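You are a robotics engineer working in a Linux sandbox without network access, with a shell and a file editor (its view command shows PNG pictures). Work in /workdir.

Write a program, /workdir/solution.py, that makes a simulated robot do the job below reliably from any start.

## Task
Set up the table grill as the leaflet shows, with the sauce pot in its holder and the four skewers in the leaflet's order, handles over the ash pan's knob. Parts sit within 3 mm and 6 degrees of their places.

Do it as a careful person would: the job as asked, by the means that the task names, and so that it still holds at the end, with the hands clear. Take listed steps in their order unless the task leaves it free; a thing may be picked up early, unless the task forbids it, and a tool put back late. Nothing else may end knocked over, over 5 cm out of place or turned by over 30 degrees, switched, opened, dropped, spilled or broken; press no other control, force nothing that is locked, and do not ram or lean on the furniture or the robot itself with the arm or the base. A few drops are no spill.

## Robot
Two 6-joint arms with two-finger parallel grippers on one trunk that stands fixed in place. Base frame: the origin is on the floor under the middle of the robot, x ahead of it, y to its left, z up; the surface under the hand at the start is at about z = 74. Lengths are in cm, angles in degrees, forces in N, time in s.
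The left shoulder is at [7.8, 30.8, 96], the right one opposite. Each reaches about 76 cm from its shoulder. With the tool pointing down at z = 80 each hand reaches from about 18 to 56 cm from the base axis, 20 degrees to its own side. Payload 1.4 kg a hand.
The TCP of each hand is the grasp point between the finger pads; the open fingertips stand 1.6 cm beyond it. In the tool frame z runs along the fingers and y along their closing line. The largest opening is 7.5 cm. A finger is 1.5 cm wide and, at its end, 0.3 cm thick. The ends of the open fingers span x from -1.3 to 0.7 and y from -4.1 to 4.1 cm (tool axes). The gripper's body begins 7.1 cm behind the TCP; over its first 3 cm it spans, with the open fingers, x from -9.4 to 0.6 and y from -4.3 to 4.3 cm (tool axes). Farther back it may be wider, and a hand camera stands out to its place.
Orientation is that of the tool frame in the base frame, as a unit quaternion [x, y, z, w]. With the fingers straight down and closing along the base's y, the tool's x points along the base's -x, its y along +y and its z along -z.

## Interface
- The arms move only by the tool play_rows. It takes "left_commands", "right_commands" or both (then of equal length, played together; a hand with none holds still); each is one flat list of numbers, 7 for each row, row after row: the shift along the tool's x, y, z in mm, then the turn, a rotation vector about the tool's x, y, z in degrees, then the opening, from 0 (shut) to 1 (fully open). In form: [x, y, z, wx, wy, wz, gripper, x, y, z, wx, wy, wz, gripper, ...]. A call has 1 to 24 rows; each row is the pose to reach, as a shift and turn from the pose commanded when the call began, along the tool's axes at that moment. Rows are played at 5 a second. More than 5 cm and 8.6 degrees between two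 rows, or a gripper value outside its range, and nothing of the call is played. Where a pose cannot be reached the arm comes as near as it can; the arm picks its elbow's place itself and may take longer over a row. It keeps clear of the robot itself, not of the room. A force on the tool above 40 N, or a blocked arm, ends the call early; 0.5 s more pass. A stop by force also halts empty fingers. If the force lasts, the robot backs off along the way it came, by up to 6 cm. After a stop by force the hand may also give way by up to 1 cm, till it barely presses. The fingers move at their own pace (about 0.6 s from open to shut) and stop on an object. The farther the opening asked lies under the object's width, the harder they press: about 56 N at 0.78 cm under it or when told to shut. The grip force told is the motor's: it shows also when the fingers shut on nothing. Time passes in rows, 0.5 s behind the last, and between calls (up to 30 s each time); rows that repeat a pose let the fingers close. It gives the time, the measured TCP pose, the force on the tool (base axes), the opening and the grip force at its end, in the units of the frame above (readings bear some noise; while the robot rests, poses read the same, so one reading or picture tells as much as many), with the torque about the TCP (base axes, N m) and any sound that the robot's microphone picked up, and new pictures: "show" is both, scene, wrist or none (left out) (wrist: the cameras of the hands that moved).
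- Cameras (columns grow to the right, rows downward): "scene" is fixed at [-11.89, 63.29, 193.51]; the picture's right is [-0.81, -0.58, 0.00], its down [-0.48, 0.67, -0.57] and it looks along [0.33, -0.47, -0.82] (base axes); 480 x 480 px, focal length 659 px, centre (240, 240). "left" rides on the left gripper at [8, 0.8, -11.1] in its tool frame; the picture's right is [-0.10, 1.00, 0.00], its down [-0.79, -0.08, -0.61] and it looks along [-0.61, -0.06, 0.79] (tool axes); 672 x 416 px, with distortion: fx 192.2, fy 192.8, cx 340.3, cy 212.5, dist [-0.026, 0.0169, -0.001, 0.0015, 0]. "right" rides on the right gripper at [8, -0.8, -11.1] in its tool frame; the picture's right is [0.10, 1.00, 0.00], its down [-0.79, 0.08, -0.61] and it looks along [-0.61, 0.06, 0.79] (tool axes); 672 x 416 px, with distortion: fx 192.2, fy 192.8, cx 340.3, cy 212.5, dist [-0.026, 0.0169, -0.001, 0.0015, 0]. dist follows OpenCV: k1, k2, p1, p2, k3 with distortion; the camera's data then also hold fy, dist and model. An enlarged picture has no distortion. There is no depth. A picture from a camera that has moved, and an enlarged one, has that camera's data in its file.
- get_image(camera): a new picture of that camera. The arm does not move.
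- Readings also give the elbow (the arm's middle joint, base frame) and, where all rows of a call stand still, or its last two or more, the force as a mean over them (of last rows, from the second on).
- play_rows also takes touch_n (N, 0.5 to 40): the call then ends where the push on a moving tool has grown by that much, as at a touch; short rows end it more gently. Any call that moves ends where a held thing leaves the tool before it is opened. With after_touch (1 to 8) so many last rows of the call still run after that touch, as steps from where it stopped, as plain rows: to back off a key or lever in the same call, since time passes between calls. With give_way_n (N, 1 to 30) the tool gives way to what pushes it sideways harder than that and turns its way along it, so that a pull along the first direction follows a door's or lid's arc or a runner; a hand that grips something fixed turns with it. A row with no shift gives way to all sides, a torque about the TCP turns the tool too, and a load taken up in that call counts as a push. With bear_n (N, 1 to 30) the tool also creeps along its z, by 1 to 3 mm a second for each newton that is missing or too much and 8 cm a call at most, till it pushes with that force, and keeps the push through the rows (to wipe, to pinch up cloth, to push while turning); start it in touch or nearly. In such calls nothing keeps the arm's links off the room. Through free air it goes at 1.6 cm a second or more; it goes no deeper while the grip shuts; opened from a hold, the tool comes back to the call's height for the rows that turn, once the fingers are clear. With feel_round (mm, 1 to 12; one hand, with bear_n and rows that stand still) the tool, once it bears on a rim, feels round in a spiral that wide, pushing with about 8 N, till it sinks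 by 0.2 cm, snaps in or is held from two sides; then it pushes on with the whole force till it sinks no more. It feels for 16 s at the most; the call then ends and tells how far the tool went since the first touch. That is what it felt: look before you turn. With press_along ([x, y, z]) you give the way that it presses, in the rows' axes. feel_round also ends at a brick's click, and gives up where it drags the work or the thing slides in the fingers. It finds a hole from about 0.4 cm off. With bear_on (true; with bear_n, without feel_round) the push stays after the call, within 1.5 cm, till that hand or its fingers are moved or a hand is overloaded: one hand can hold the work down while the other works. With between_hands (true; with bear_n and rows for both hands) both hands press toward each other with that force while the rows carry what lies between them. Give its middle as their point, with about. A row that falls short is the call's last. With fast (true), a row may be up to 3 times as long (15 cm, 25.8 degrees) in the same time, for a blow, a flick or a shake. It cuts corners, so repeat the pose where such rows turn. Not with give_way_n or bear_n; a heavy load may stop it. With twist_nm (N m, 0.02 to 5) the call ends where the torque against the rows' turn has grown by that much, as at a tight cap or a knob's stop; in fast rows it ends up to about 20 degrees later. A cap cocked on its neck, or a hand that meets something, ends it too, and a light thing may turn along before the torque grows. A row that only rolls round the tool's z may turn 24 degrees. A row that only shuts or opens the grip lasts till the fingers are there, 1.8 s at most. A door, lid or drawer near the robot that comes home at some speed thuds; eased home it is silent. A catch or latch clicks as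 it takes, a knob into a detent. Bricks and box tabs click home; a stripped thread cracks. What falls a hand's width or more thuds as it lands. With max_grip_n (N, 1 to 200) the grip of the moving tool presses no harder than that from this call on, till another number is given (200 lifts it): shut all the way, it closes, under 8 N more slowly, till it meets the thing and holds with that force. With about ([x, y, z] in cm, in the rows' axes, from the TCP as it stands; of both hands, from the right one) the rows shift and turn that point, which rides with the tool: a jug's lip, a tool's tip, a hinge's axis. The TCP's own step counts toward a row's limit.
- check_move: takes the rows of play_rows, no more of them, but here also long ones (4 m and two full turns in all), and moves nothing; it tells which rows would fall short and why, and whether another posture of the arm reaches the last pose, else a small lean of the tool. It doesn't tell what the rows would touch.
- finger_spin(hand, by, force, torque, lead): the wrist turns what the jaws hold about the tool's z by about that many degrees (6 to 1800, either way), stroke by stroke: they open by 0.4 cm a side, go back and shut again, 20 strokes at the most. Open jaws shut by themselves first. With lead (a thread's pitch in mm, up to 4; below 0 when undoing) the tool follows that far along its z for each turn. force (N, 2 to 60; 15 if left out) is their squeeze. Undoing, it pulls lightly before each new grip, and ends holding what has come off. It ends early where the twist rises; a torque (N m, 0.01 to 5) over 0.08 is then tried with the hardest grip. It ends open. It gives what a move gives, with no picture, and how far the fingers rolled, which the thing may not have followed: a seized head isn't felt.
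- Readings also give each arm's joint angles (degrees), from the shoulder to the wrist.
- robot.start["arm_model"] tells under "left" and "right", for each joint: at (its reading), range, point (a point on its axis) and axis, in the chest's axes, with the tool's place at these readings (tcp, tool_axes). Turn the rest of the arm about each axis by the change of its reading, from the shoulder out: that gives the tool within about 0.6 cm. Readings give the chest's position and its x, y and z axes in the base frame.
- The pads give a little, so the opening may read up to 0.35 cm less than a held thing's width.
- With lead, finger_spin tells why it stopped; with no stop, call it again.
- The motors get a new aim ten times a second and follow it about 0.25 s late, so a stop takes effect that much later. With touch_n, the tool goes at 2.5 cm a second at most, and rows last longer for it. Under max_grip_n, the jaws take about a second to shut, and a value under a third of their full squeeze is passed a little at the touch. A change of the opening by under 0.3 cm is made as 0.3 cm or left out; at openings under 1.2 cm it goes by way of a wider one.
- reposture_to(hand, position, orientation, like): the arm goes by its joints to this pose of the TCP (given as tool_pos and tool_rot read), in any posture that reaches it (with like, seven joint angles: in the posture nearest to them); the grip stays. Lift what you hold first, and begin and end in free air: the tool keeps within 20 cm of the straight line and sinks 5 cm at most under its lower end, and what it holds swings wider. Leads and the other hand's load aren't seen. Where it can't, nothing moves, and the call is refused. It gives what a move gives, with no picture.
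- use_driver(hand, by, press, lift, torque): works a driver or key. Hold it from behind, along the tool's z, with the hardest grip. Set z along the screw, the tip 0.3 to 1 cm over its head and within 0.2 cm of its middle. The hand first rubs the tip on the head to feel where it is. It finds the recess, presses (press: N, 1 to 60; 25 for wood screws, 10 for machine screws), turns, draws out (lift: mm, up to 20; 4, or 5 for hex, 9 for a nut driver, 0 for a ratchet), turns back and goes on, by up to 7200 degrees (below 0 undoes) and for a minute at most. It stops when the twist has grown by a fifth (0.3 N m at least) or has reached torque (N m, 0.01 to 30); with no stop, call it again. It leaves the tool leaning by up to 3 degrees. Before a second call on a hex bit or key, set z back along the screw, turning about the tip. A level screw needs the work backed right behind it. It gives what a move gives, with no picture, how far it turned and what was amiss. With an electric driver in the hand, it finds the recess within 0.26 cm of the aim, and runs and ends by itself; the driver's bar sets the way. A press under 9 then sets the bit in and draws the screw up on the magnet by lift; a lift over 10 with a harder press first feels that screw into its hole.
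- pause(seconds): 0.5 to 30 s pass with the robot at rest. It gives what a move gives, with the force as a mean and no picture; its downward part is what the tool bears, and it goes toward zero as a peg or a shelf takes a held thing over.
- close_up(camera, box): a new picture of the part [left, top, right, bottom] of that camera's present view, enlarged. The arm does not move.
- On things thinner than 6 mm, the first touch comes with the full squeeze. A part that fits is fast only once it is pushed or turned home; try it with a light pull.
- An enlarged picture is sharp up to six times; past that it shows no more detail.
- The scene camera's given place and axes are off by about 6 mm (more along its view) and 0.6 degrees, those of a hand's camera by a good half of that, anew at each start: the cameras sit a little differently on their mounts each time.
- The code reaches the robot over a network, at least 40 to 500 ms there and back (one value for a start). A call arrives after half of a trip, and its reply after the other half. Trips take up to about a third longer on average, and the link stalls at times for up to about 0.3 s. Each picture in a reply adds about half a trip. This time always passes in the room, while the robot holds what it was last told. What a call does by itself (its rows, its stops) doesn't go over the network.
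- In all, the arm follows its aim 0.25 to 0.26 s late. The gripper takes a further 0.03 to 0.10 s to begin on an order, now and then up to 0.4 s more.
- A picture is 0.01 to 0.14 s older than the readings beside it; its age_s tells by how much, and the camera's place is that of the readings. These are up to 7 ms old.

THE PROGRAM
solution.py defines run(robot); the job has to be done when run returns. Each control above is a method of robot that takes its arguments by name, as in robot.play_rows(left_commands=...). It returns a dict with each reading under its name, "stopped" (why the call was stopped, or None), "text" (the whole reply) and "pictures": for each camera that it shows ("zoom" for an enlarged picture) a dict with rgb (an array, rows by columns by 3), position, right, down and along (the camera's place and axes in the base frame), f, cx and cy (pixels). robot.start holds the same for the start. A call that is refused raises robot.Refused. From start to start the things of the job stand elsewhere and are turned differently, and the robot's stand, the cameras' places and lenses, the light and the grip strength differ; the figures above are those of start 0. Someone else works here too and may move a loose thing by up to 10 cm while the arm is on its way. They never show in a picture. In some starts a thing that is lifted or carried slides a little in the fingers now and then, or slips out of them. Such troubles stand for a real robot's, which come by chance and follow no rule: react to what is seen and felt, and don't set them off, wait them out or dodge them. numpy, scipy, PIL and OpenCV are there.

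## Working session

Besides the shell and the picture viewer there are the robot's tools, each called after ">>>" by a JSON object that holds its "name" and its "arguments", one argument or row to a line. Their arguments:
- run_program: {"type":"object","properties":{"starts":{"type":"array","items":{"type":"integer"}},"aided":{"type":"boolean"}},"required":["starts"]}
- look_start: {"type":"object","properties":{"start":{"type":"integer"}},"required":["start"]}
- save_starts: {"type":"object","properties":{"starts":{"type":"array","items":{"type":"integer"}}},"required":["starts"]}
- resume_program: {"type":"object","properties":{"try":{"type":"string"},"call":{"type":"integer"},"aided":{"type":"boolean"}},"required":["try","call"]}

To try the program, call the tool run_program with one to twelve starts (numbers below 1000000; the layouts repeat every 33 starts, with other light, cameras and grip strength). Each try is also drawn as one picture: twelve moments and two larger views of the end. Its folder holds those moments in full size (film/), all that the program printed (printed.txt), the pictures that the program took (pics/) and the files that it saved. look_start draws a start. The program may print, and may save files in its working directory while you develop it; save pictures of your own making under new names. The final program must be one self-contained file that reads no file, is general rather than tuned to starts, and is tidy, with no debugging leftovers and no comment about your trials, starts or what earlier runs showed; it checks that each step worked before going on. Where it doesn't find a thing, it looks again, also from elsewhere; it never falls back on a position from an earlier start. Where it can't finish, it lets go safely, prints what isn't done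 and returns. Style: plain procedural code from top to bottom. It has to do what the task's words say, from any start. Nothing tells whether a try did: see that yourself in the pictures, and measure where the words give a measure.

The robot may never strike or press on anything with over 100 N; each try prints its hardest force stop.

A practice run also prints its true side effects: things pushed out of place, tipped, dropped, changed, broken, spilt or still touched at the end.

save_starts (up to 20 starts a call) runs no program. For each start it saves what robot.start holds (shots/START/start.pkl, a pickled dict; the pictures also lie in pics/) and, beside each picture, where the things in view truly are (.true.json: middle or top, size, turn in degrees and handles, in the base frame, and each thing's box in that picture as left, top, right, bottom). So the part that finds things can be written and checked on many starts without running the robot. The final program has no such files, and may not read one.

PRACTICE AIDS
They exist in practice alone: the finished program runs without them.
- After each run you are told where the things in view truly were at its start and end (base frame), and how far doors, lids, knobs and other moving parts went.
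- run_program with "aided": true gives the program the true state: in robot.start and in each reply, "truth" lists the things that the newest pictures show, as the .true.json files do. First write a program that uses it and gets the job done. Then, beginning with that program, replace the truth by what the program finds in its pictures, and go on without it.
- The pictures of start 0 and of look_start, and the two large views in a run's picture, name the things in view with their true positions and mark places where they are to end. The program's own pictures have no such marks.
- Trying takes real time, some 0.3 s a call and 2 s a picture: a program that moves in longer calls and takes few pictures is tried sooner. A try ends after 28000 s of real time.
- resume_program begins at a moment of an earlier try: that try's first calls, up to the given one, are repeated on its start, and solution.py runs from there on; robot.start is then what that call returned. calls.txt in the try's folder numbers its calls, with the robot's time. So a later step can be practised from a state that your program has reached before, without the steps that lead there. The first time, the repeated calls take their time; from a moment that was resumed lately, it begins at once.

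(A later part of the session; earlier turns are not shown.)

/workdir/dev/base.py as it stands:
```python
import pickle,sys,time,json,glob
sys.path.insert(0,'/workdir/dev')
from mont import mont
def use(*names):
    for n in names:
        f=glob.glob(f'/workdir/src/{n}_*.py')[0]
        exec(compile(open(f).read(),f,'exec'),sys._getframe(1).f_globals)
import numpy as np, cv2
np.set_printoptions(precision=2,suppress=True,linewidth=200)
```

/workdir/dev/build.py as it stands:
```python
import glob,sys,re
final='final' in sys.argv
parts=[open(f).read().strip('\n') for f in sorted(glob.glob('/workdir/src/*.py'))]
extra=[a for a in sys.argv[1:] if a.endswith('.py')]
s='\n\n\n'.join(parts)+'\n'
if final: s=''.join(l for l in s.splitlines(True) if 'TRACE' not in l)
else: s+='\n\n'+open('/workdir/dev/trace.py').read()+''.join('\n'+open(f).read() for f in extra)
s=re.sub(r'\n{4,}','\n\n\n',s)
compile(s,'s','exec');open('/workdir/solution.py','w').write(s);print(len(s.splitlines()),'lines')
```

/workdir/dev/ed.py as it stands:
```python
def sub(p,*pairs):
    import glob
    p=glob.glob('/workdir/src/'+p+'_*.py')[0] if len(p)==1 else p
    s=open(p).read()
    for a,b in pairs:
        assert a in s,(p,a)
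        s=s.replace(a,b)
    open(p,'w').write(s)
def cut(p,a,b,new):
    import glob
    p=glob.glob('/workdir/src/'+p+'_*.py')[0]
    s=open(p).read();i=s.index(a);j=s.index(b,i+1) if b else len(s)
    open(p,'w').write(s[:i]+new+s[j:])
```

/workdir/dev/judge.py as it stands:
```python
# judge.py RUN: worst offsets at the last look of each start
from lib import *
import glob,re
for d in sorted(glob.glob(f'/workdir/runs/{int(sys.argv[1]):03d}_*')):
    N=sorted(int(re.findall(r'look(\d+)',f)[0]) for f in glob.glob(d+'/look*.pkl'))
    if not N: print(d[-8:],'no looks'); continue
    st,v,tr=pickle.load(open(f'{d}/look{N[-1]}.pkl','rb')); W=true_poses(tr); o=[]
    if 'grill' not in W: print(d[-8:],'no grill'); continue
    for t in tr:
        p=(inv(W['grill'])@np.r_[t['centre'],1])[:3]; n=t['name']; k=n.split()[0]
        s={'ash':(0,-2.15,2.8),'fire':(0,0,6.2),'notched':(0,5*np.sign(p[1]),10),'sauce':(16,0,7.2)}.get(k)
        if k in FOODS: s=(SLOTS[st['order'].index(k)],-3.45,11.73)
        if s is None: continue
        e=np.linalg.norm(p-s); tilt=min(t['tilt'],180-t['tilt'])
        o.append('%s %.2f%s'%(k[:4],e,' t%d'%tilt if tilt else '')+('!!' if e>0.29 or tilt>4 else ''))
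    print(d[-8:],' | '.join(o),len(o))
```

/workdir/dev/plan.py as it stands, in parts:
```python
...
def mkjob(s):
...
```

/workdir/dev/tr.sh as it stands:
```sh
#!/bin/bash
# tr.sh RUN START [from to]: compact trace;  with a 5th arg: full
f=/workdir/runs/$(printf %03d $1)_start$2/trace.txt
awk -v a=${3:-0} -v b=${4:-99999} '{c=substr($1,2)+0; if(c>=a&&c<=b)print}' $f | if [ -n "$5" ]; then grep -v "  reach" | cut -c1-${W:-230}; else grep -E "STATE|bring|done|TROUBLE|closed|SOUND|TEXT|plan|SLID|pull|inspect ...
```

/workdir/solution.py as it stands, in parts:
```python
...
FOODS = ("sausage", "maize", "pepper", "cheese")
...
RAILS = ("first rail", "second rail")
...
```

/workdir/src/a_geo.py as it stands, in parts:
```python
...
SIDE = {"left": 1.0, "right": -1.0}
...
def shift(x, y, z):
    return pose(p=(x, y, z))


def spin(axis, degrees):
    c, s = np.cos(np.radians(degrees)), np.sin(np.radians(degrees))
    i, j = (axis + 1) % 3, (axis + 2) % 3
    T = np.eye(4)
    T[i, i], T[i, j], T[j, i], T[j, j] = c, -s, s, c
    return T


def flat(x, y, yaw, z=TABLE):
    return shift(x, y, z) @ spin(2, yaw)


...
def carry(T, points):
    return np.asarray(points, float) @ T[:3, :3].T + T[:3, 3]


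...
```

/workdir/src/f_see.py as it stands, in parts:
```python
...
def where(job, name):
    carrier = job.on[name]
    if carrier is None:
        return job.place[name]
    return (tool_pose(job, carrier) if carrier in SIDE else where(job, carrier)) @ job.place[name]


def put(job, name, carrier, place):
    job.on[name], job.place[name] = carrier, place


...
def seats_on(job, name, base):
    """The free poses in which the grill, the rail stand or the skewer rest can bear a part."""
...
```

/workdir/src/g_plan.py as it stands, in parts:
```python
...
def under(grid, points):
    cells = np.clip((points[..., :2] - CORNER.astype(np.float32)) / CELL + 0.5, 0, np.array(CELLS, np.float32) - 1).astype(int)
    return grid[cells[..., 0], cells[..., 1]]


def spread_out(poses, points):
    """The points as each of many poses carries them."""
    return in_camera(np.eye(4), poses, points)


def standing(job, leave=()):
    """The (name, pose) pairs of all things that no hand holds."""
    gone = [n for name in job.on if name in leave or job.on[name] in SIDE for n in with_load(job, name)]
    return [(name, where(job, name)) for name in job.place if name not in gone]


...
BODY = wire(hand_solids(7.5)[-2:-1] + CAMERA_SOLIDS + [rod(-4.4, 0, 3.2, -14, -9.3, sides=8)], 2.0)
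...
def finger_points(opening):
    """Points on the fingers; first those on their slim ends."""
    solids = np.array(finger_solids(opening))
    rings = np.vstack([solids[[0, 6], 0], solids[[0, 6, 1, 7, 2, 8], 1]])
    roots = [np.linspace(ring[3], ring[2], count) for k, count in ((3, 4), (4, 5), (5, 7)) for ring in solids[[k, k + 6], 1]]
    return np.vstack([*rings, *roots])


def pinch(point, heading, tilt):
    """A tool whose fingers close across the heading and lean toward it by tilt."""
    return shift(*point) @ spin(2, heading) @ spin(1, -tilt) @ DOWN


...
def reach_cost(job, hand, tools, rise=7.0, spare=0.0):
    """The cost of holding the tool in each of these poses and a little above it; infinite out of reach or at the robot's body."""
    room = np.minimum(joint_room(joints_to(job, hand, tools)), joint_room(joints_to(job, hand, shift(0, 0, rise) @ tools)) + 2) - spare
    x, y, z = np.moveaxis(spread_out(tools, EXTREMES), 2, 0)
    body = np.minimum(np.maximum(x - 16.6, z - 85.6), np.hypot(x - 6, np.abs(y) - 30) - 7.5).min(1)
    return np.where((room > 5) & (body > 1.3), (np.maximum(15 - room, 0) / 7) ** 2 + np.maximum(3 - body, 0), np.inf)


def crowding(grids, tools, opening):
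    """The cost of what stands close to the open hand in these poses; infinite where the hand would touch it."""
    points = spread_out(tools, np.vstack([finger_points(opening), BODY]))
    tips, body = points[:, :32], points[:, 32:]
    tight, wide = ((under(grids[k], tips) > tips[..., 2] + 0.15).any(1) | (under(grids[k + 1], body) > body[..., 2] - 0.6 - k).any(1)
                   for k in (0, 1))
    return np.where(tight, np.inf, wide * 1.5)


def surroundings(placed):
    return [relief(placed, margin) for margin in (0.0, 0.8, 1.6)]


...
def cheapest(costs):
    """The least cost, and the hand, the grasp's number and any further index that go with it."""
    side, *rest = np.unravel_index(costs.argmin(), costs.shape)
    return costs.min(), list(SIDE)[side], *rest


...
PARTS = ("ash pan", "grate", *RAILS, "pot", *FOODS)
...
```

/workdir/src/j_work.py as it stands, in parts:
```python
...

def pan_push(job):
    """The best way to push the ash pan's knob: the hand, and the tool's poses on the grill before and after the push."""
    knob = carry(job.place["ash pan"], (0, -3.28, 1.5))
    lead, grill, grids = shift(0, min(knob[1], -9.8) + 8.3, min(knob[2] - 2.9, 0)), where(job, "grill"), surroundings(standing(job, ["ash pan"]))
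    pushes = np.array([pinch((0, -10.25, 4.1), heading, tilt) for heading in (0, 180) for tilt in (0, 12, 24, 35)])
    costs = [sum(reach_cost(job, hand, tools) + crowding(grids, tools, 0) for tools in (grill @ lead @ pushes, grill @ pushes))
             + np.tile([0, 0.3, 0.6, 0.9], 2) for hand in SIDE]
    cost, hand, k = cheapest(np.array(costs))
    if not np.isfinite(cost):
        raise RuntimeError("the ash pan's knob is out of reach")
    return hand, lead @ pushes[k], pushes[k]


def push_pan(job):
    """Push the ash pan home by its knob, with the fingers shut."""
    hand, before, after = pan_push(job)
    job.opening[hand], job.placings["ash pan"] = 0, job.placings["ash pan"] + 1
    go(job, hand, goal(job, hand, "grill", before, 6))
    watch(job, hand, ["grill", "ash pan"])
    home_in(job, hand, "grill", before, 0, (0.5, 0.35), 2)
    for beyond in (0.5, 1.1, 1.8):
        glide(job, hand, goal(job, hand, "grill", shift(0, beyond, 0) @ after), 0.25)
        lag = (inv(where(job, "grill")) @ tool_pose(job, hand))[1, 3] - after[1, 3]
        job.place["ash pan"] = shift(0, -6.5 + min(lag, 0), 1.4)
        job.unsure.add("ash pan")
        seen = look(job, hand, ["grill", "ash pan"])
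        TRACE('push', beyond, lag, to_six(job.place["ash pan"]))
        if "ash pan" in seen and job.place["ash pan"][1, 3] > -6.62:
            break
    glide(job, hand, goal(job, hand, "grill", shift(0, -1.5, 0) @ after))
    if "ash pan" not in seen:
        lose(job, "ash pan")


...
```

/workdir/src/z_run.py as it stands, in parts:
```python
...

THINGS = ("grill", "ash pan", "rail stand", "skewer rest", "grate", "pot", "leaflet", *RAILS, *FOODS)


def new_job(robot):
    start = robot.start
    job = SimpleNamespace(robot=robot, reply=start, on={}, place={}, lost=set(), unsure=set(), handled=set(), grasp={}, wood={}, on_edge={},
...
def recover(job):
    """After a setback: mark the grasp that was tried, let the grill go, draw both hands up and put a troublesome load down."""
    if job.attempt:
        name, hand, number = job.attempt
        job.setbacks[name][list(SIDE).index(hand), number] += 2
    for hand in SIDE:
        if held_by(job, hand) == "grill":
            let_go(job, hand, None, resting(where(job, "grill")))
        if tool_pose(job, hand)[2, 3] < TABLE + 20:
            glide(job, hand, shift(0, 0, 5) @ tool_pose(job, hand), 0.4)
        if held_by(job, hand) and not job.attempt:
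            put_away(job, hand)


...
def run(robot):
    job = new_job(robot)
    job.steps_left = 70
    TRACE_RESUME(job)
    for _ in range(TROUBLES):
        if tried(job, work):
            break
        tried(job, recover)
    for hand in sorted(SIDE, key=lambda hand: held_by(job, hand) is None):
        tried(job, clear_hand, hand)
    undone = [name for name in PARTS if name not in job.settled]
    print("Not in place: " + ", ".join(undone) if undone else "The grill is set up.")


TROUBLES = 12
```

```bash
cd /workdir/dev; cat > /tmp/e.py <<'E'
from ed import *
cut('g','def crowding(','def surroundings(','''def crowding(grids, tools, opening):
    """The cost of what stands close to the open hand in these poses; infinite where the hand would touch it."""
    fingers, body = spread_out(tools, finger_points(opening)), spread_out(tools, BODY)
    tight, wide = ((under(grids[k], fingers) > fingers[..., 2] + 0.15).any(1) | (under(grids[k + 1], body) > body[..., 2] - 0.6 - k).any(1)
                   for k in (0, 1))
    at_roots = (under(grids[1], fingers[:, 32:]) > fingers[:, 32:, 2] - 0.6).any(1)
    return np.where(tight, np.inf, 1.5 * wide + 1.0 * at_roots)


''')
E
./py /tmp/e.py; time ./py sim.py j0 2>&1 | cut -c1-200
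```

```text
0.0 park:ash p drag3 park:grate | 2 10 1 2 3 0 0 0 0 0
1.0 park:pot drag9 | 3 2 1 2 0 0 0 0 0
2.0 drag9 pull 0.67 left [   7.63   -3.96    1.54 -148.73   55.73   51.21] [-7.88  1.39  0.  ] | 3 inf 2 1 3 0 0 0 0 0
3.0 park:pot drag6 | 0 0 0 2 0 0 1 2 3
4.0 park:pot park:ash p drag15 | 1 2 3 3 0 0 0 0 0
5.0 park:pot drag3 | 2 1 1 2 0 0 0 0 0
6.0 park:ash p drag5 | 2 3 1 1 1 0 0 0 0
7.0 park:pot drag13 drag5 | 3 4 1 3 0 0 0 0 0
8.0 drag14 park:ash p | 8 2 1 1 1 0 0 0 0 0
9.0 park:ash p drag5 | 2 3 1 1 0 0 0 0 0
10.0 park:pot drag5 pull 0.01 left [   9.32   -3.75    1.6  -163.1    38.48   43.7 ] [-7.52  2.74  0.  ] | 3 inf 2 1 3 0 0 0 0 0
11.0 park:pot park:ash p drag8 pull 3.50 left [ -5.77   4.24   1.46  70.46 119.22 -29.19] [-10.   0.   0.] park:grate | 3 inf 14 1 1 3 2 0 0 0 0
12.0 park:pot park:maize park:grate drag13 | 2 1 0 1 1 0 1 0 0
13.0 park:ash p drag9 | 2 2 1 1 1 0 0 0 0
14.0 park:pot drag13 drag6 pull 4.02 left [ -0.05   4.46   1.41 126.41  40.83 -28.22] [-12.   0.   0.] | 2 inf 3 1 1 0 0 0 0 0
15.0 park:pot park:maize drag3 | 1 1 1 1 0 1 0 1 0
16.0 park:pot park:grate | 2 9 1 1 1 0 0 0 0 0
17.0 drag11 | 2 2 1 3 1 1 1 0 0
18.0 park:ash p drag5 park:grate | 0 6 0 2 3 1 0 0 0 0
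19.0 park:ash p drag7 | 1 1 0 0 1 0 1 0 1
20.0 park:ash p drag7 | 1 4 1 2 0 0 0 0 0
21.0 drag5 park:ash p pull 1.17 left [  3.94   4.03   1.54 139.73  69.52 -48.11] [-7.66  6.43  0.  ] | 8 1 inf 2 1 3 2 0 0 0 0
22.0 drag19 drag6 pull 0.20 left [ -9.49   3.89   1.54  39.77 137.25 -13.69] [-5.64  2.05  0.  ] | 1 inf 2 2 3 1 0 0 0 0
23.0 park:ash p drag13 | 3 1 1 1 0 0 2 0 0
24.0 park:ash p drag7 | 7 1 0 0 2 0 0 0 0
25.0 park:pot drag3 | 2 3 1 1 0 0 0 0 0
26.0 park:ash p drag5 pull 2.86 left [   9.55   -3.75    1.54 -163.61   23.69   56.34] [-9.85  1.74  0.  ] | 3 inf 2 1 3 0 0 0 0 0
27.0 park:ash p drag14 | 1 1 1 1 0 0 0 0 0
28.0 park:ash p park:grate drag9 park:maize | 1 3 0 1 0 1 7 1 2 0
29.0 park:pot park:maize drag5 | 3 2 1 4 0 0 0 0 0
30.0 park:pot drag3 | 3 1 1 1 0 0 0 0 0
31.0 park:pot drag5 park:ash p pull 0.26 left [   7.47   -3.81    1.6  -154.76   56.34   41.47] [-10.   0.   0.] | 9 3 inf 1 1 1 0 0 0 0 0
32.0 park:pot drag3 pull 0.26 left [  7.44   3.84   1.6  149.87  64.92 -40.16] [-7.66  6.43  0.  ] | 3 inf 1 1 2 0 0 0 0 0
real	3m1.239s
user	5m39.388s
sys	0m6.085s
```

```bash
cd /workdir/dev; cat > /tmp/e.py <<'E'
from ed import *
sub('z',('''

TROUBLES = 12''',''),('''*RAILS, *FOODS)


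def new_job''','''*RAILS, *FOODS)
MOST_STEPS, MOST_SETBACKS = 70, 12


def new_job'''),('job.steps_left = 70','job.steps_left = MOST_STEPS'),('range(TROUBLES)','range(MOST_SETBACKS)'))
E
./py /tmp/e.py; tail -5 ../src/z_run.py; cp -r ../src src_bak6; cd ..; python3 dev/build.py final; grep -n "TRACE\|pickle\|open(" solution.py | head
```

```text
    for hand in sorted(SIDE, key=lambda hand: held_by(job, hand) is None):
        tried(job, clear_hand, hand)
    undone = [name for name in PARTS if name not in job.settled]
    print("Not in place: " + ", ".join(undone) if undone else "The grill is set up.")

2203 lines
```

>>> {"name": "run_program", "arguments": {
  "starts": [49,61]
}}

```text
start 49: the program ran to its end; ended at 1247 s after 537 calls; force stops 0; side effects: none; picture: runs/029_start49/film.png
truly, at the start (base frame, cm): table grill middle [48.4, -13.4, 78.6], turned -62.0 degrees; ash pan middle [37.6, 13.5, 75.4], turned 2.0 degrees; fire grate middle [58.5, 16.9, 75.6], turned -94.0 degrees; notched rail middle [41.4, 36.3, 77.4], turned 0.0 degrees; notched rail middle [41.4, 31.9, 77.4], turned 0.0 degrees; sausage skewer middle [36.8, -45.9, 77.3], turned -99.0 degrees; maize skewer middle [38.3, -36.5, 77.3], turned -99.0 degrees; pepper skewer middle [36.1, -50.7, 77.3], turned -99.0 degrees; cheese skewer middle [37.6, -41.2, 77.3], turned -99.0 degrees; sauce pot middle [30.0, -9.4, 76.2], turned 118.0 degrees; rail stand middle [41.4, 34.1, 75.0], turned -90.0 degrees; skewer rest middle [40.6, -44.1, 76.3], turned -99.0 degrees
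truly, at the end (base frame, cm): table grill middle [48.4, -13.4, 78.6], turned -62.0 degrees; ash pan middle [45.0, -11.6, 76.8], turned -62.0 degrees; fire grate middle [46.9, -10.7, 80.2], turned 118.0 degrees; notched rail middle [51.4, -8.3, 84.0], turned -62.0 degrees; notched rail middle [42.5, -13.1, 84.0], turned -62.0 degrees; sausage skewer middle [40.5, -6.0, 85.7], turned -62.0 degrees; maize skewer middle [42.7, -10.1, 85.7], turned -62.0 degrees; pepper skewer middle [44.9, -14.4, 85.7], turned -62.0 degrees; cheese skewer middle [47.3, -18.6, 85.7], turned -62.0 degrees; sauce pot middle [54.6, -24.8, 81.2], turned 50.0 degrees; skewer rest middle [40.6, -44.1, 76.3], turned -99.0 degrees; rail stand middle [40.9, 34.1, 75.0], turned -90.0 degrees
The grill is set up.

start 61: the program ran to its end; ended at 1198 s after 550 calls; force stops 0; side effects: none; picture: runs/029_start61/film.png
truly, at the start (base frame, cm): table grill middle [46.1, -14.0, 78.6], turned -87.0 degrees; ash pan middle [40.5, 17.5, 75.4], turned -100.0 degrees; fire grate middle [65.2, 11.1, 75.6], turned -96.0 degrees; notched rail middle [52.3, 36.5, 77.4], turned 2.0 degrees; notched rail middle [52.5, 32.1, 77.4], turned 2.0 degrees; sausage skewer middle [36.7, -47.5, 77.3], turned -104.0 degrees; maize skewer middle [57.0, -20.1, 75.4], turned 179.0 degrees; pepper skewer middle [35.6, -52.2, 77.3], turned -104.0 degrees; cheese skewer middle [37.9, -42.8, 77.3], turned -104.0 degrees; sauce pot middle [30.5, -14.5, 76.2], turned -116.0 degrees; rail stand middle [52.4, 34.3, 75.0], turned -88.0 degrees; skewer rest middle [40.7, -46.0, 76.3], turned -104.0 degrees
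truly, at the end (base frame, cm): table grill middle [38.7, -1.7, 78.6], turned -67.0 degrees; ash pan middle [35.3, -0.1, 76.8], turned -67.0 degrees; fire grate middle [37.4, 1.0, 80.2], turned -67.0 degrees; notched rail middle [42.1, 3.1, 84.0], turned -67.0 degrees; notched rail middle [32.9, -0.8, 84.0], turned -67.0 degrees; sausage skewer middle [36.7, -47.5, 77.3], turned -104.0 degrees; maize skewer middle [57.0, -20.1, 75.4], turned 179.0 degrees; pepper skewer middle [35.6, -52.2, 77.3], turned -104.0 degrees; cheese skewer middle [37.9, -42.8, 77.3], turned -104.0 degrees; sauce pot middle [43.9, -13.6, 81.2], turned -140.0 degrees; skewer rest middle [40.7, -46.0, 76.3], turned -104.0 degrees; rail stand middle [52.0, 34.2, 75.0], turned -88.0 degrees
Setback: the grate does not go into its place
Setback: the ash pan's knob is out of reach
Setback: the ash pan's knob is out of reach
Setback: the ash pan's knob is out of reach
Setback: the ash pan's knob is out of reach
Setback: the ash pan's knob is out of reach
Setback: the ash pan's knob is out of reach
Setback: the ash pan's knob is out of reach
Setback: the ash pan's knob is out of reach
Setback: the ash pan's knob is out of reach
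Setback: the ash pan's knob is out of reach
Setback: the ash pan's knob is out of reach
Not in place: ash pan, sausage, maize, pepper, cheese
```

View /workdir/runs/029_start61/film.png

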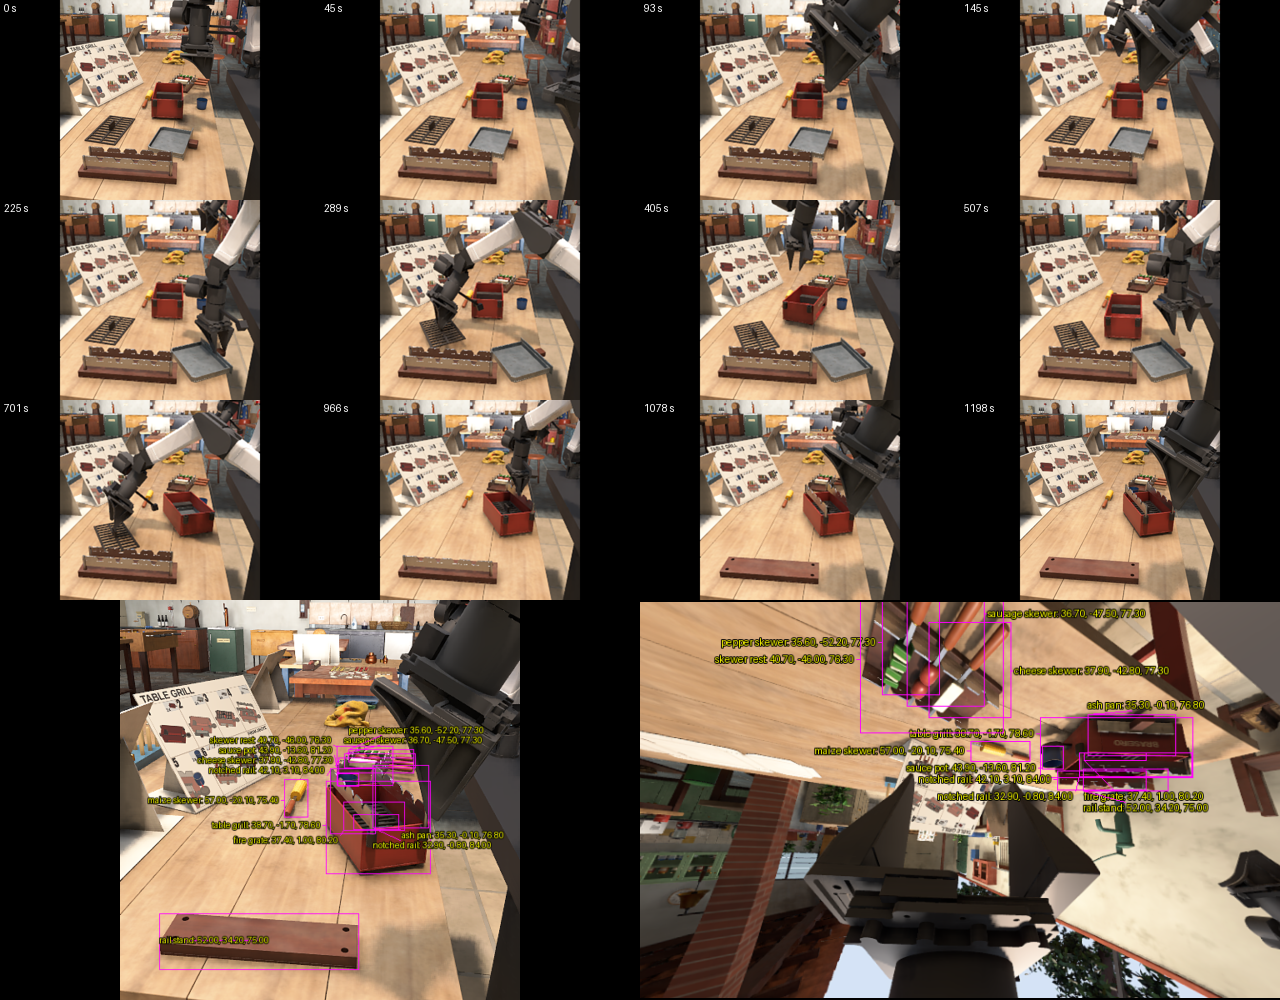

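```bash
cd /workdir/runs/029_start61; ls . film | head -40; ls pics | wc -l; wc -l calls.txt; sed -n 1,3p calls.txt | cut -c1-200
```

```text
.:
calls.txt
film
film.png
pics
printed.txt
solution.py

film:
00_0s.png
01_45s.png
02_93s.png
03_145s.png
04_225s.png
05_289s.png
06_405s.png
07_507s.png
08_701s.png
09_966s.png
10_1078s.png
11_1198s.png
540
550 calls.txt
1 5.5 s play_rows
2 8.9 s play_rows
3 13.2 s play_rows
```

```bash
cd /workdir/dev; cat > /tmp/e.py <<'E'
from ed import *
cut('j','def pan_push(','def push_pan(','''def pan_push(job):
    """The best way to push the ash pan's knob: the hand, and the tool's poses on the grill before and after the push."""
    knob = carry(job.place["ash pan"], (0, -3.28, 1.5))
    lead, grill, grids = shift(0, min(knob[1], -9.8) + 8.3, min(knob[2] - 2.9, 0)), where(job, "grill"), surroundings(standing(job, ["ash pan"]))
    kinds = list(itertools.product((0, 15, 30), (0, 180), (0, 12, 24, 35)))
    pushes = np.array([shift(0, -10.25 if lean == 0 else -10.05, 2.55) @ spin(0, lean) @ pinch((0, 0, 1.55), heading, tilt) for lean, heading, tilt in kinds])
    costs = [sum(reach_cost(job, hand, tools) + crowding(grids, tools, 0) for tools in (grill @ lead @ pushes, grill @ pushes))
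             + [lean / 10 + tilt / 40 for lean, _, tilt in kinds] for hand in SIDE]
    cost, hand, k = cheapest(np.array(costs))
    if not np.isfinite(cost):
        raise RuntimeError("the ash pan's knob is out of reach")
    return hand, lead @ pushes[k], pushes[k]


''')
E
./py /tmp/e.py; cat > /tmp/t.py <<'E'
from lib import *
import plan as P
job=P.mkjob(28)
for n in ('ash pan','grate','pot',*RAILS): put(job,n,'grill',seats_on(job,n,'grill')[0])
job.place['ash pan']=shift(0,-6.85,1.4)
for g in (flat(37.5,1.15,-67),flat(46.9,-10.7,-62),flat(42,-5,-90),flat(42,-20,-110),flat(42,-5,-30),flat(45,5,-140)):
    job.place['grill']=g
    try:
        h,a,b=pan_push(job); p=carry(b,finger_points(0)); print(h,b[:3,2],b[:3,3],'front',p[p[:,2]<3.9][:,1].max(),'low',p[:,2].min())
    except RuntimeError as e: print(e)
E
./py /tmp/t.py
```

```text
left [ 0.    0.26 -0.97] [  0.   -10.45   4.05] front -9.808518543427732 low 2.485295238724369
right [ 0.    0.26 -0.97] [  0.   -10.45   4.05] front -9.808518543427732 low 2.485295238724369
left [ 0.    0.26 -0.97] [  0.   -10.45   4.05] front -9.808518543427732 low 2.485295238724369
right [-0.    0.26 -0.97] [  0.   -10.45   4.05] front -9.808518543427732 low 2.485295238724369
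right [ 0.    0.26 -0.97] [  0.   -10.45   4.05] front -9.808518543427732 low 2.485295238724369
left [-0.    0.26 -0.97] [  0.   -10.45   4.05] front -9.808518543427732 low 2.485295238724369
```

```bash
cd /workdir/dev; cat > /tmp/e.py <<'E'
from ed import *
sub('z',('''        job.setbacks[name][list(SIDE).index(hand), number] += 2
''','''        job.setbacks[name][list(SIDE).index(hand), number] += 2
    for name in set(PARTS) - job.settled:
        job.placings[name] += job.on.get(name) == "grill"
'''))
E
./py /tmp/e.py; cd ..; python3 dev/build.py
```

```text
2286 lines
```

>>> {"name": "run_program", "arguments": {
  "starts": [61,10,11,13,15,17,18,19,20,23],
  "aided": true
}}

```text
start 61: the program ran to its end; ended at 2017 s after 897 calls; force stops 0; side effects: none; picture: runs/030_start61/film.png
truly, at the start (base frame, cm): table grill middle [46.1, -14.0, 78.6], turned -87.0 degrees; ash pan middle [40.5, 17.5, 75.4], turned -100.0 degrees; fire grate middle [65.2, 11.1, 75.6], turned -96.0 degrees; notched rail middle [52.3, 36.5, 77.4], turned 2.0 degrees; notched rail middle [52.5, 32.1, 77.4], turned 2.0 degrees; sausage skewer middle [36.7, -47.5, 77.3], turned -104.0 degrees; maize skewer middle [57.0, -20.1, 75.4], turned 179.0 degrees; pepper skewer middle [35.6, -52.2, 77.3], turned -104.0 degrees; cheese skewer middle [37.9, -42.8, 77.3], turned -104.0 degrees; sauce pot middle [30.5, -14.5, 76.2], turned -116.0 degrees; rail stand middle [52.4, 34.3, 75.0], turned -88.0 degrees; skewer rest middle [40.7, -46.0, 76.3], turned -104.0 degrees
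truly, at the end (base frame, cm): table grill middle [45.9, -5.8, 78.6], turned -68.0 degrees; ash pan middle [42.7, -3.6, 76.8], turned -68.0 degrees; fire grate middle [44.8, -2.9, 80.2], turned -68.0 degrees; notched rail middle [49.4, -1.1, 84.0], turned -68.0 degrees; notched rail middle [40.1, -4.9, 84.0], turned -68.0 degrees; sausage skewer middle [39.0, 2.4, 85.7], turned -68.0 degrees; maize skewer middle [40.8, -2.1, 85.7], turned 112.0 degrees; pepper skewer middle [42.6, -6.5, 85.7], turned -68.0 degrees; cheese skewer middle [44.4, -10.9, 85.7], turned -68.0 degrees; sauce pot middle [50.9, -17.7, 81.2], turned 8.0 degrees; skewer rest middle [40.7, -46.0, 76.3], turned -104.0 degrees; rail stand middle [51.6, 34.2, 75.0], turned -88.0 degrees
Setback: the pepper is not seen where it was
The grill is set up.

start 10: the program ran to its end; ended at 1473 s after 625 calls; force stops 0; side effects: none; picture: runs/030_start10/film.png
truly, at the start (base frame, cm): table grill middle [52.8, -23.9, 78.6], turned -83.0 degrees; ash pan middle [43.0, 8.3, 75.4], turned -102.0 degrees; fire grate middle [67.5, 2.8, 75.6], turned -178.0 degrees; notched rail middle [55.7, 28.3, 77.4], turned 2.0 degrees; notched rail middle [55.9, 23.9, 77.4], turned 2.0 degrees; sausage skewer middle [38.4, -58.8, 77.3], turned -89.0 degrees; maize skewer middle [38.3, -49.2, 77.3], turned -89.0 degrees; pepper skewer middle [38.4, -63.6, 77.3], turned -89.0 degrees; cheese skewer middle [38.3, -54.0, 77.3], turned -89.0 degrees; sauce pot middle [38.8, -19.9, 76.2], turned -158.0 degrees; rail stand middle [55.8, 26.1, 75.0], turned -88.0 degrees; skewer rest middle [41.8, -56.4, 76.3], turned -89.0 degrees
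truly, at the end (base frame, cm): table grill middle [49.4, -19.9, 78.6], turned -62.0 degrees; ash pan middle [46.1, -18.2, 76.8], turned -62.0 degrees; fire grate middle [48.0, -17.3, 80.2], turned 118.0 degrees; notched rail middle [52.3, -14.7, 84.0], turned -62.0 degrees; notched rail middle [43.5, -19.5, 84.0], turned -62.0 degrees; sausage skewer middle [41.7, -12.3, 85.7], turned -62.0 degrees; maize skewer middle [43.9, -16.5, 85.7], turned -62.0 degrees; pepper skewer middle [45.9, -20.8, 85.7], turned -62.0 degrees; cheese skewer middle [48.4, -25.0, 85.7], turned -62.0 degrees; sauce pot middle [55.6, -31.2, 81.2], turned 74.0 degrees; skewer rest middle [41.8, -56.4, 76.3], turned -89.0 degrees; rail stand middle [54.6, 26.1, 75.0], turned -88.0 degrees
The grill is set up.

start 11: the program ran to its end; ended at 1501 s after 675 calls; force stops 0; side effects: none; picture: runs/030_start11/film.png
truly, at the start (base frame, cm): table grill middle [57.0, -20.0, 78.6], turned -1.0 degrees; ash pan middle [50.8, 7.6, 75.4], turned 89.0 degrees; fire grate middle [74.5, 6.7, 75.6], turned 40.0 degrees; notched rail middle [54.3, 29.3, 77.4], turned 0.0 degrees; notched rail middle [54.3, 24.9, 77.4], turned 0.0 degrees; sausage skewer middle [47.9, -58.6, 77.3], turned -124.0 degrees; maize skewer middle [53.3, -50.7, 77.3], turned -124.0 degrees; pepper skewer middle [45.2, -62.6, 77.3], turned -124.0 degrees; cheese skewer middle [50.6, -54.6, 77.3], turned -124.0 degrees; sauce pot middle [46.2, -7.2, 76.2], turned 2.0 degrees; rail stand middle [54.3, 27.1, 75.0], turned -90.0 degrees
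truly, at the end (base frame, cm): table grill middle [52.0, -20.3, 78.6], turned -63.0 degrees; ash pan middle [48.8, -18.8, 76.8], turned -63.0 degrees; fire grate middle [50.6, -17.6, 80.2], turned -63.0 degrees; notched rail middle [55.0, -15.2, 84.0], turned -63.0 degrees; notched rail middle [46.2, -19.8, 84.0], turned -63.0 degrees; sausage skewer middle [44.2, -12.8, 85.7], turned -63.0 degrees; maize skewer middle [46.3, -17.0, 85.7], turned -63.0 degrees; pepper skewer middle [48.7, -21.2, 85.7], turned -63.0 degrees; cheese skewer middle [50.8, -25.5, 85.7], turned -63.0 degrees; sauce pot middle [58.0, -31.8, 81.2], turned -124.0 degrees; skewer rest middle [52.1, -58.6, 76.3], turned -124.0 degrees; rail stand middle [53.1, 27.1, 75.0], turned -90.0 degrees
The grill is set up.

start 13: the program ran to its end; ended at 1162 s after 490 calls; force stops 0; side effects: none; picture: runs/030_start13/film.png
truly, at the start (base frame, cm): table grill middle [48.4, -7.5, 78.6], turned 16.0 degrees; ash pan middle [40.6, 14.8, 75.4], turned -98.0 degrees; fire grate middle [59.9, 16.8, 75.6], turned -94.0 degrees; notched rail middle [56.7, 37.6, 77.4], turned -10.0 degrees; notched rail middle [55.9, 33.3, 77.4], turned -10.0 degrees; sausage skewer middle [47.8, -48.5, 77.3], turned -81.0 degrees; maize skewer middle [56.9, -30.2, 75.4], turned -113.0 degrees; pepper skewer middle [48.5, -53.3, 77.3], turned -81.0 degrees; cheese skewer middle [47.1, -43.8, 77.3], turned -81.0 degrees; sauce pot middle [38.7, -28.3, 76.2], turned 178.0 degrees; skewer rest middle [50.9, -45.6, 76.3], turned -81.0 degrees; rail stand middle [56.3, 35.4, 75.0], turned -100.0 degrees
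truly, at the end (base frame, cm): table grill middle [47.6, -4.1, 78.6], turned -67.0 degrees; ash pan middle [44.4, -2.0, 76.8], turned -67.0 degrees; fire grate middle [46.4, -1.2, 80.2], turned -67.0 degrees; notched rail middle [51.0, 0.7, 84.0], turned -67.0 degrees; notched rail middle [41.9, -3.3, 84.0], turned -67.0 degrees; sausage skewer middle [47.8, -48.5, 77.3], turned -81.0 degrees; maize skewer middle [56.9, -30.2, 75.4], turned -113.0 degrees; pepper skewer middle [48.5, -53.3, 77.3], turned -81.0 degrees; cheese skewer middle [47.1, -43.8, 77.3], turned -81.0 degrees; sauce pot middle [52.8, -16.0, 81.2], turned -63.0 degrees; skewer rest middle [50.9, -45.6, 76.3], turned -81.0 degrees; rail stand middle [55.5, 35.4, 75.0], turned -101.0 degrees
Setback: the grill does not move
Setback: the sausage is not seen where it was
Setback: the sausage cannot be brought to its place
Setback: the sausage cannot be brought to its place
Setback: the sausage cannot be brought to its place
Setback: the sausage cannot be brought to its place
Setback: the sausage cannot be brought to its place
Setback: the sausage cannot be brought to its place
Setback: the sausage cannot be brought to its place
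Setback: the sausage cannot be brought to its place
Setback: the sausage cannot be brought to its place
Setback: the sausage cannot be brought to its place
Not in place: sausage, maize, pepper, cheese

start 15: the program ran to its end; ended at 1208 s after 556 calls; force stops 0; side effects: none; picture: runs/030_start15/film.png
truly, at the start (base frame, cm): table grill middle [40.0, -8.0, 78.6], turned -90.0 degrees; ash pan middle [32.2, 21.5, 75.4], turned -82.0 degrees; fire grate middle [56.7, 26.6, 75.6], turned 180.0 degrees; notched rail middle [42.5, 41.6, 77.4], turned 0.0 degrees; notched rail middle [42.5, 37.2, 77.4], turned 0.0 degrees; sausage skewer middle [35.9, -45.1, 77.3], turned -116.0 degrees; maize skewer middle [51.7, -9.8, 75.4], turned -10.0 degrees; pepper skewer middle [33.8, -49.4, 77.3], turned -116.0 degrees; cheese skewer middle [38.0, -40.8, 77.3], turned -116.0 degrees; sauce pot middle [26.6, -2.0, 76.2], turned 32.0 degrees; rail stand middle [42.5, 39.4, 75.0], turned -90.0 degrees; skewer rest middle [40.0, -44.5, 76.3], turned -116.0 degrees; leaflet middle [69.2, -28.9, 87.3], turned -85.0 degrees
truly, at the end (base frame, cm): table grill middle [46.1, -11.2, 78.6], turned -68.0 degrees; ash pan middle [42.9, -9.1, 76.8], turned -68.0 degrees; fire grate middle [44.9, -8.4, 80.2], turned 112.0 degrees; notched rail middle [49.7, -6.5, 84.0], turned -68.0 degrees; notched rail middle [40.4, -10.3, 84.0], turned -68.0 degrees; sausage skewer middle [39.2, -2.9, 85.7], turned -68.0 degrees; maize skewer middle [40.9, -7.4, 85.7], turned -68.0 degrees; pepper skewer middle [42.8, -11.8, 85.7], turned -68.0 degrees; cheese skewer middle [44.5, -16.3, 85.7], turned 112.0 degrees; sauce pot middle [51.0, -23.2, 81.2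], turned -82.0 degrees; skewer rest middle [40.0, -44.4, 76.3], turned -116.0 degrees; rail stand middle [42.0, 39.2, 75.0], turned -89.0 degrees
Setback: the right arm was stopped: stopped in row 5 (right hand): the held thing left the tool; the commanded pose is now the measured one
The grill is set up.

start 17: the program ran to its end; ended at 1414 s after 680 calls; force stops 1, the hardest at 40 N; side effects: none; picture: runs/030_start17/film.png
truly, at the start (base frame, cm): table grill middle [52.6, -1.9, 78.6], turned -179.0 degrees; ash pan middle [38.8, 17.6, 75.4], turned 1.0 degrees; fire grate middle [62.6, 24.2, 75.6], turned 3.0 degrees; notched rail middle [46.6, 42.8, 77.4], turned 13.0 degrees; notched rail middle [47.6, 38.5, 77.4], turned 13.0 degrees; sausage skewer middle [40.6, -39.9, 77.3], turned -90.0 degrees; maize skewer middle [55.6, -22.0, 75.4], turned -85.0 degrees; pepper skewer middle [40.6, -44.7, 77.3], turned -90.0 degrees; cheese skewer middle [40.6, -35.1, 77.3], turned -90.0 degrees; sauce pot middle [39.7, -19.6, 76.2], turned -114.0 degrees; rail stand middle [47.1, 40.6, 75.0], turned -77.0 degrees; skewer rest middle [44.1, -37.5, 76.3], turned -90.0 degrees
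truly, at the end (base frame, cm): table grill middle [45.2, -0.8, 78.6], turned -59.0 degrees; ash pan middle [41.8, 0.6, 76.8], turned -59.0 degrees; fire grate middle [43.7, 1.7, 80.2], turned -59.0 degrees; notched rail middle [39.4, -0.8, 84.0], turned -59.0 degrees; notched rail middle [48.0, 4.5, 84.0], turned -59.0 degrees; sausage skewer middle [37.0, 6.2, 85.8], turned -58.0 degrees; maize skewer middle [39.6, 2.2, 85.8], turned -58.0 degrees; pepper skewer middle [42.1, -1.9, 85.8], turned -58.0 degrees; cheese skewer middle [44.5, -6.0, 85.8], turned -58.0 degrees; sauce pot middle [52.1, -11.8, 81.2], turned -131.0 degrees; skewer rest middle [44.1, -37.5, 76.3], turned -90.0 degrees; rail stand middle [46.5, 40.5, 75.0], turned -78.0 degrees
Setback: the left arm was stopped: stopped in row 8 (left hand): the force on the tool passed its limit at 40 N (the readings are from after the stop); the commanded pose is now the measured one
Setback: the fingers do not get round the ash pan
The grill is set up.

start 18: the program ran to its end; ended at 1405 s after 627 calls; force stops 0; side effects: none; picture: runs/030_start18/film.png
truly, at the start (base frame, cm): table grill middle [52.4, -13.2, 78.6], turned -106.0 degrees; ash pan middle [35.3, 16.6, 75.4], turned 167.0 degrees; fire grate middle [53.5, 16.0, 75.6], turned -90.0 degrees; notched rail middle [44.1, 34.7, 77.4], turned 2.0 degrees; notched rail middle [44.3, 30.3, 77.4], turned 2.0 degrees; sausage skewer middle [42.5, -47.6, 77.3], turned -79.0 degrees; maize skewer middle [40.6, -38.2, 77.3], turned -79.0 degrees; pepper skewer middle [43.4, -52.3, 77.3], turned -79.0 degrees; cheese skewer middle [41.5, -42.9, 77.3], turned -79.0 degrees; sauce pot middle [30.7, -6.7, 76.2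], turned -133.0 degrees; rail stand middle [44.2, 32.5, 75.0], turned -88.0 degrees; skewer rest middle [45.4, -44.5, 76.3], turned -79.0 degrees
truly, at the end (base frame, cm): table grill middle [49.9, -16.1, 78.6], turned -63.0 degrees; ash pan middle [46.6, -14.3, 76.8], turned -63.0 degrees; fire grate middle [48.5, -13.5, 80.2], turned 117.0 degrees; notched rail middle [52.9, -11.1, 84.0], turned -63.0 degrees; notched rail middle [44.0, -15.6, 84.0], turned -63.0 degrees; sausage skewer middle [42.3, -8.4, 85.7], turned -63.0 degrees; maize skewer middle [44.4, -12.6, 85.7], turned -63.0 degrees; pepper skewer middle [46.6, -17.0, 85.7], turned -63.0 degrees; cheese skewer middle [48.7, -21.4, 85.7], turned -63.0 degrees; sauce pot middle [55.7, -27.7, 81.2], turned 160.0 degrees; skewer rest middle [45.4, -44.5, 76.3], turned -79.0 degrees; rail stand middle [43.3, 32.6, 75.0], turned -88.0 degrees
The grill is set up.

start 19: the program ran to its end; ended at 1458 s after 649 calls; force stops 0; side effects: none; picture: runs/030_start19/film.png
truly, at the start (base frame, cm): table grill middle [48.9, 4.7, 78.6], turned 2.0 degrees; ash pan middle [40.8, 22.2, 75.4], turned 5.0 degrees; fire grate middle [64.1, 27.3, 75.6], turned -16.0 degrees; notched rail middle [48.1, 51.1, 77.4], turned -17.0 degrees; notched rail middle [46.7, 46.9, 77.4], turned -17.0 degrees; sausage skewer middle [50.2, -22.2, 77.3], turned -98.0 degrees; maize skewer middle [51.6, -12.7, 77.3], turned -98.0 degrees; pepper skewer middle [49.6, -27.0, 77.3], turned -98.0 degrees; cheese skewer middle [50.9, -17.4, 77.3], turned -98.0 degrees; sauce pot middle [34.1, -10.0, 76.2], turned -155.0 degrees; rail stand middle [47.4, 49.0, 75.0], turned -107.0 degrees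; skewer rest middle [54.0, -20.3, 76.3], turned -98.0 degrees
truly, at the end (base frame, cm): table grill middle [42.9, 10.7, 78.6], turned -58.0 degrees; ash pan middle [39.6, 12.0, 76.8], turned -58.0 degrees; fire grate middle [41.3, 13.3, 80.2], turned -58.0 degrees; notched rail middle [45.5, 16.0, 84.0], turned -58.0 degrees; notched rail middle [37.0, 10.7, 84.0], turned -58.0 degrees; sausage skewer middle [34.4, 17.5, 85.7], turned -58.0 degrees; maize skewer middle [37.2, 13.5, 85.7], turned -58.0 degrees; pepper skewer middle [39.7, 9.6, 85.7], turned -58.0 degrees; cheese skewer middle [42.2, 5.3, 85.7], turned -58.0 degrees; sauce pot middle [49.8, -0.1, 81.2], turned -111.0 degrees; rail stand middle [47.3, 49.0, 75.0], turned -108.0 degrees
Setback: the right arm was stopped: stopped in row 6 (right hand): the held thing left the tool; the commanded pose is now the measured one
Setback: the maize is not seen where it was
Setback: the maize is not seen where it was
Setback: the maize is not seen where it was
The grill is set up.

start 20: the program ran to its end; ended at 1444 s after 658 calls; force stops 0; side effects: none; picture: runs/030_start20/film.png
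truly, at the start (base frame, cm): table grill middle [46.9, -33.2, 78.6], turned -80.0 degrees; ash pan middle [38.9, -4.0, 75.4], turned 91.0 degrees; fire grate middle [59.1, -4.1, 75.6], turned -97.0 degrees; notched rail middle [55.1, 16.1, 77.4], turned 6.0 degrees; notched rail middle [55.6, 11.7, 77.4], turned 6.0 degrees; sausage skewer middle [34.1, -66.9, 77.3], turned -85.0 degrees; maize skewer middle [33.2, -57.3, 77.3], turned -85.0 degrees; pepper skewer middle [34.6, -71.6, 77.3], turned -85.0 degrees; cheese skewer middle [33.7, -62.1, 77.3], turned -85.0 degrees; sauce pot middle [30.8, -42.1, 76.2], turned 153.0 degrees; skewer rest middle [37.3, -64.1, 76.3], turned -85.0 degrees; rail stand middle [55.3, 13.9, 75.0], turned -84.0 degrees
truly, at the end (base frame, cm): table grill middle [44.1, -20.1, 78.6], turned -59.0 degrees; ash pan middle [40.8, -18.8, 76.8], turned -59.0 degrees; fire grate middle [42.6, -17.5, 80.2], turned 122.0 degrees; notched rail middle [46.8, -14.8, 84.0], turned -59.0 degrees; notched rail middle [38.3, -20.0, 84.0], turned -59.0 degrees; sausage skewer middle [36.0, -13.0, 85.7], turned -59.0 degrees; maize skewer middle [38.4, -17.1, 85.7], turned -59.0 degrees; pepper skewer middle [40.9, -21.2, 85.7], turned -59.0 degrees; cheese skewer middle [43.4, -25.3, 85.7], turned -59.0 degrees; sauce pot middle [51.0, -31.2, 81.2], turned -104.0 degrees; skewer rest middle [37.3, -64.1, 76.3], turned -85.0 degrees
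Setback: the second rail does not go into its place
Setback: the sausage is not seen where it was
The grill is set up.

start 23: the program ran to its end; ended at 1369 s after 623 calls; force stops 0; side effects: none; picture: runs/030_start23/film.png
truly, at the start (base frame, cm): table grill middle [42.2, -9.4, 78.6], turned 175.0 degrees; ash pan middle [32.0, 10.6, 75.4], turned -109.0 degrees; fire grate middle [59.7, 13.5, 75.6], turned -38.0 degrees; notched rail middle [43.6, 33.6, 77.4], turned 8.0 degrees; notched rail middle [44.3, 29.2, 77.4], turned 8.0 degrees; sausage skewer middle [30.6, -52.8, 77.3], turned -103.0 degrees; maize skewer middle [31.0, -29.5, 75.4], turned -48.0 degrees; pepper skewer middle [29.5, -57.4, 77.3], turned -103.0 degrees; cheese skewer middle [31.7, -48.1, 77.3], turned -103.0 degrees; sauce pot middle [50.2, -35.9, 76.2], turned -6.0 degrees; rail stand middle [43.9, 31.4, 75.0], turned -82.0 degrees; skewer rest middle [34.5, -51.2, 76.3], turned -103.0 degrees
truly, at the end (base frame, cm): table grill middle [46.6, -13.2, 78.6], turned -63.0 degrees; ash pan middle [43.2, -11.4, 76.8], turned -63.0 degrees; fire grate middle [45.2, -10.5, 80.2], turned -63.0 degrees; notched rail middle [49.7, -8.3, 84.0], turned -63.0 degrees; notched rail middle [40.7, -12.6, 84.0], turned -63.0 degrees; sausage skewer middle [38.9, -5.5, 85.7], turned -64.0 degrees; maize skewer middle [41.1, -9.8, 85.7], turned 116.0 degrees; pepper skewer middle [43.2, -14.1, 85.7], turned -64.0 degrees; cheese skewer middle [45.4, -18.3, 85.7], turned -63.0 degrees; sauce pot middle [52.4, -24.7, 81.2], turned -27.0 degrees; skewer rest middle [34.5, -51.2, 76.3], turned -103.0 degrees; rail stand middle [43.3, 31.5, 75.0], turned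 -82.0 degrees
The grill is set up.
```

```bash
cd /workdir/dev; ./py judge.py 30; ./tr.sh 30 13 | tail -42 | head -24
```

```text
_start10 ash 0.03 | fire 0.10 | notc 0.18 | notc 0.08 | saus 0.23 | maiz 0.23 | pepp 0.21 | chee 0.21 | sauc 0.18 9
_start11 ash 0.26 | fire 0.02 | notc 0.13 | notc 0.07 | saus 0.10 | maiz 0.16 | pepp 0.12 | chee 0.07 | sauc 0.13 9
_start13 ash 0.14 | fire 0.09 | notc 0.04 | notc 0.11 | saus 53.67!! | maiz 34.73 t1!! | pepp 49.37!! | chee 35.56!! | sauc 0.14 9
_start15 ash 0.10 | fire 0.06 | notc 0.11 | notc 0.10 | saus 0.17 | maiz 0.06 | pepp 0.17 | chee 0.07 | sauc 0.05 9
_start17 ash 0.11 | fire 0.13 | notc 0.07 | notc 0.14 t2 | saus 0.08 | maiz 0.21 | pepp 0.24 | chee 0.19 | sauc 0.25 9
_start18 ash 0.06 | fire 0.12 | notc 0.07 | notc 0.08 | saus 0.19 | maiz 0.22 | pepp 0.12 | chee 0.05 | sauc 0.10 9
_start19 ash 0.20 | fire 0.02 | notc 0.07 | notc 0.08 | saus 0.16 | maiz 0.12 | pepp 0.19 | chee 0.07 | sauc 0.19 9
_start20 ash 0.24 | fire 0.07 | notc 0.11 | notc 0.08 | saus 0.17 | maiz 0.13 | pepp 0.15 | chee 0.18 | sauc 0.23 9
_start23 ash 0.12 | fire 0.02 | notc 0.09 t1 | notc 0.16 | saus 0.14 | maiz 0.12 | pepp 0.10 | chee 0.17 | sauc 0.09 9
_start61 ash 0.19 | fire 0.08 | notc 0.01 | notc 0.06 | saus 0.14 | maiz 0.16 | pepp 0.15 | chee 0.15 | sauc 0.18 9
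[375 859 928] STATE second rail
[375 859 928] STATE pot
[375 859 928] bring pot 1.20 right 46 True
[389 898 957] closed pot 4.80 [ 0.23  0.    0.19 -0.26 -0.13  0.01]
[418 962 1029] done pot [0.09 0.1  0.   0.5 ]
[418 962 1029] STATE pot
[418 962 1029] STATE sausage
[427 985 1047] inspected ash p [-0.18 -0.   -0.01  0.03] grate [-0.11  0.05  0.11  0.21] first [0.05 0.04 0.06 0.64] secon [-0.06 -0.04  0.02  1.04] pot [0.03 0.08 0.09 1
[427 985 1047] STATE sausage
[427 985 1047] bring sausage 2.50 right 29 True
[434 1008 1064] TROUBLE the sausage is not seen where it was
[436 1017 1068] STATE sausage
[488 1144 1178] STATE sausage
[488 1144 1179] bring sausage inf left 0 True
[488 1144 1179] TROUBLE the sausage cannot be brought to its place
[488 1144 1179] STATE sausage
[488 1144 1180] bring sausage inf left 0 True
[488 1144 1180] TROUBLE the sausage cannot be brought to its place
[488 1144 1180] STATE sausage
[488 1144 1180] bring sausage inf left 0 True
[488 1144 1180] TROUBLE the sausage cannot be brought to its place
[488 1144 1180] STATE sausage
[488 1144 1181] bring sausage inf left 0 True
[488 1144 1181] TROUBLE the sausage cannot be brought to its place
```

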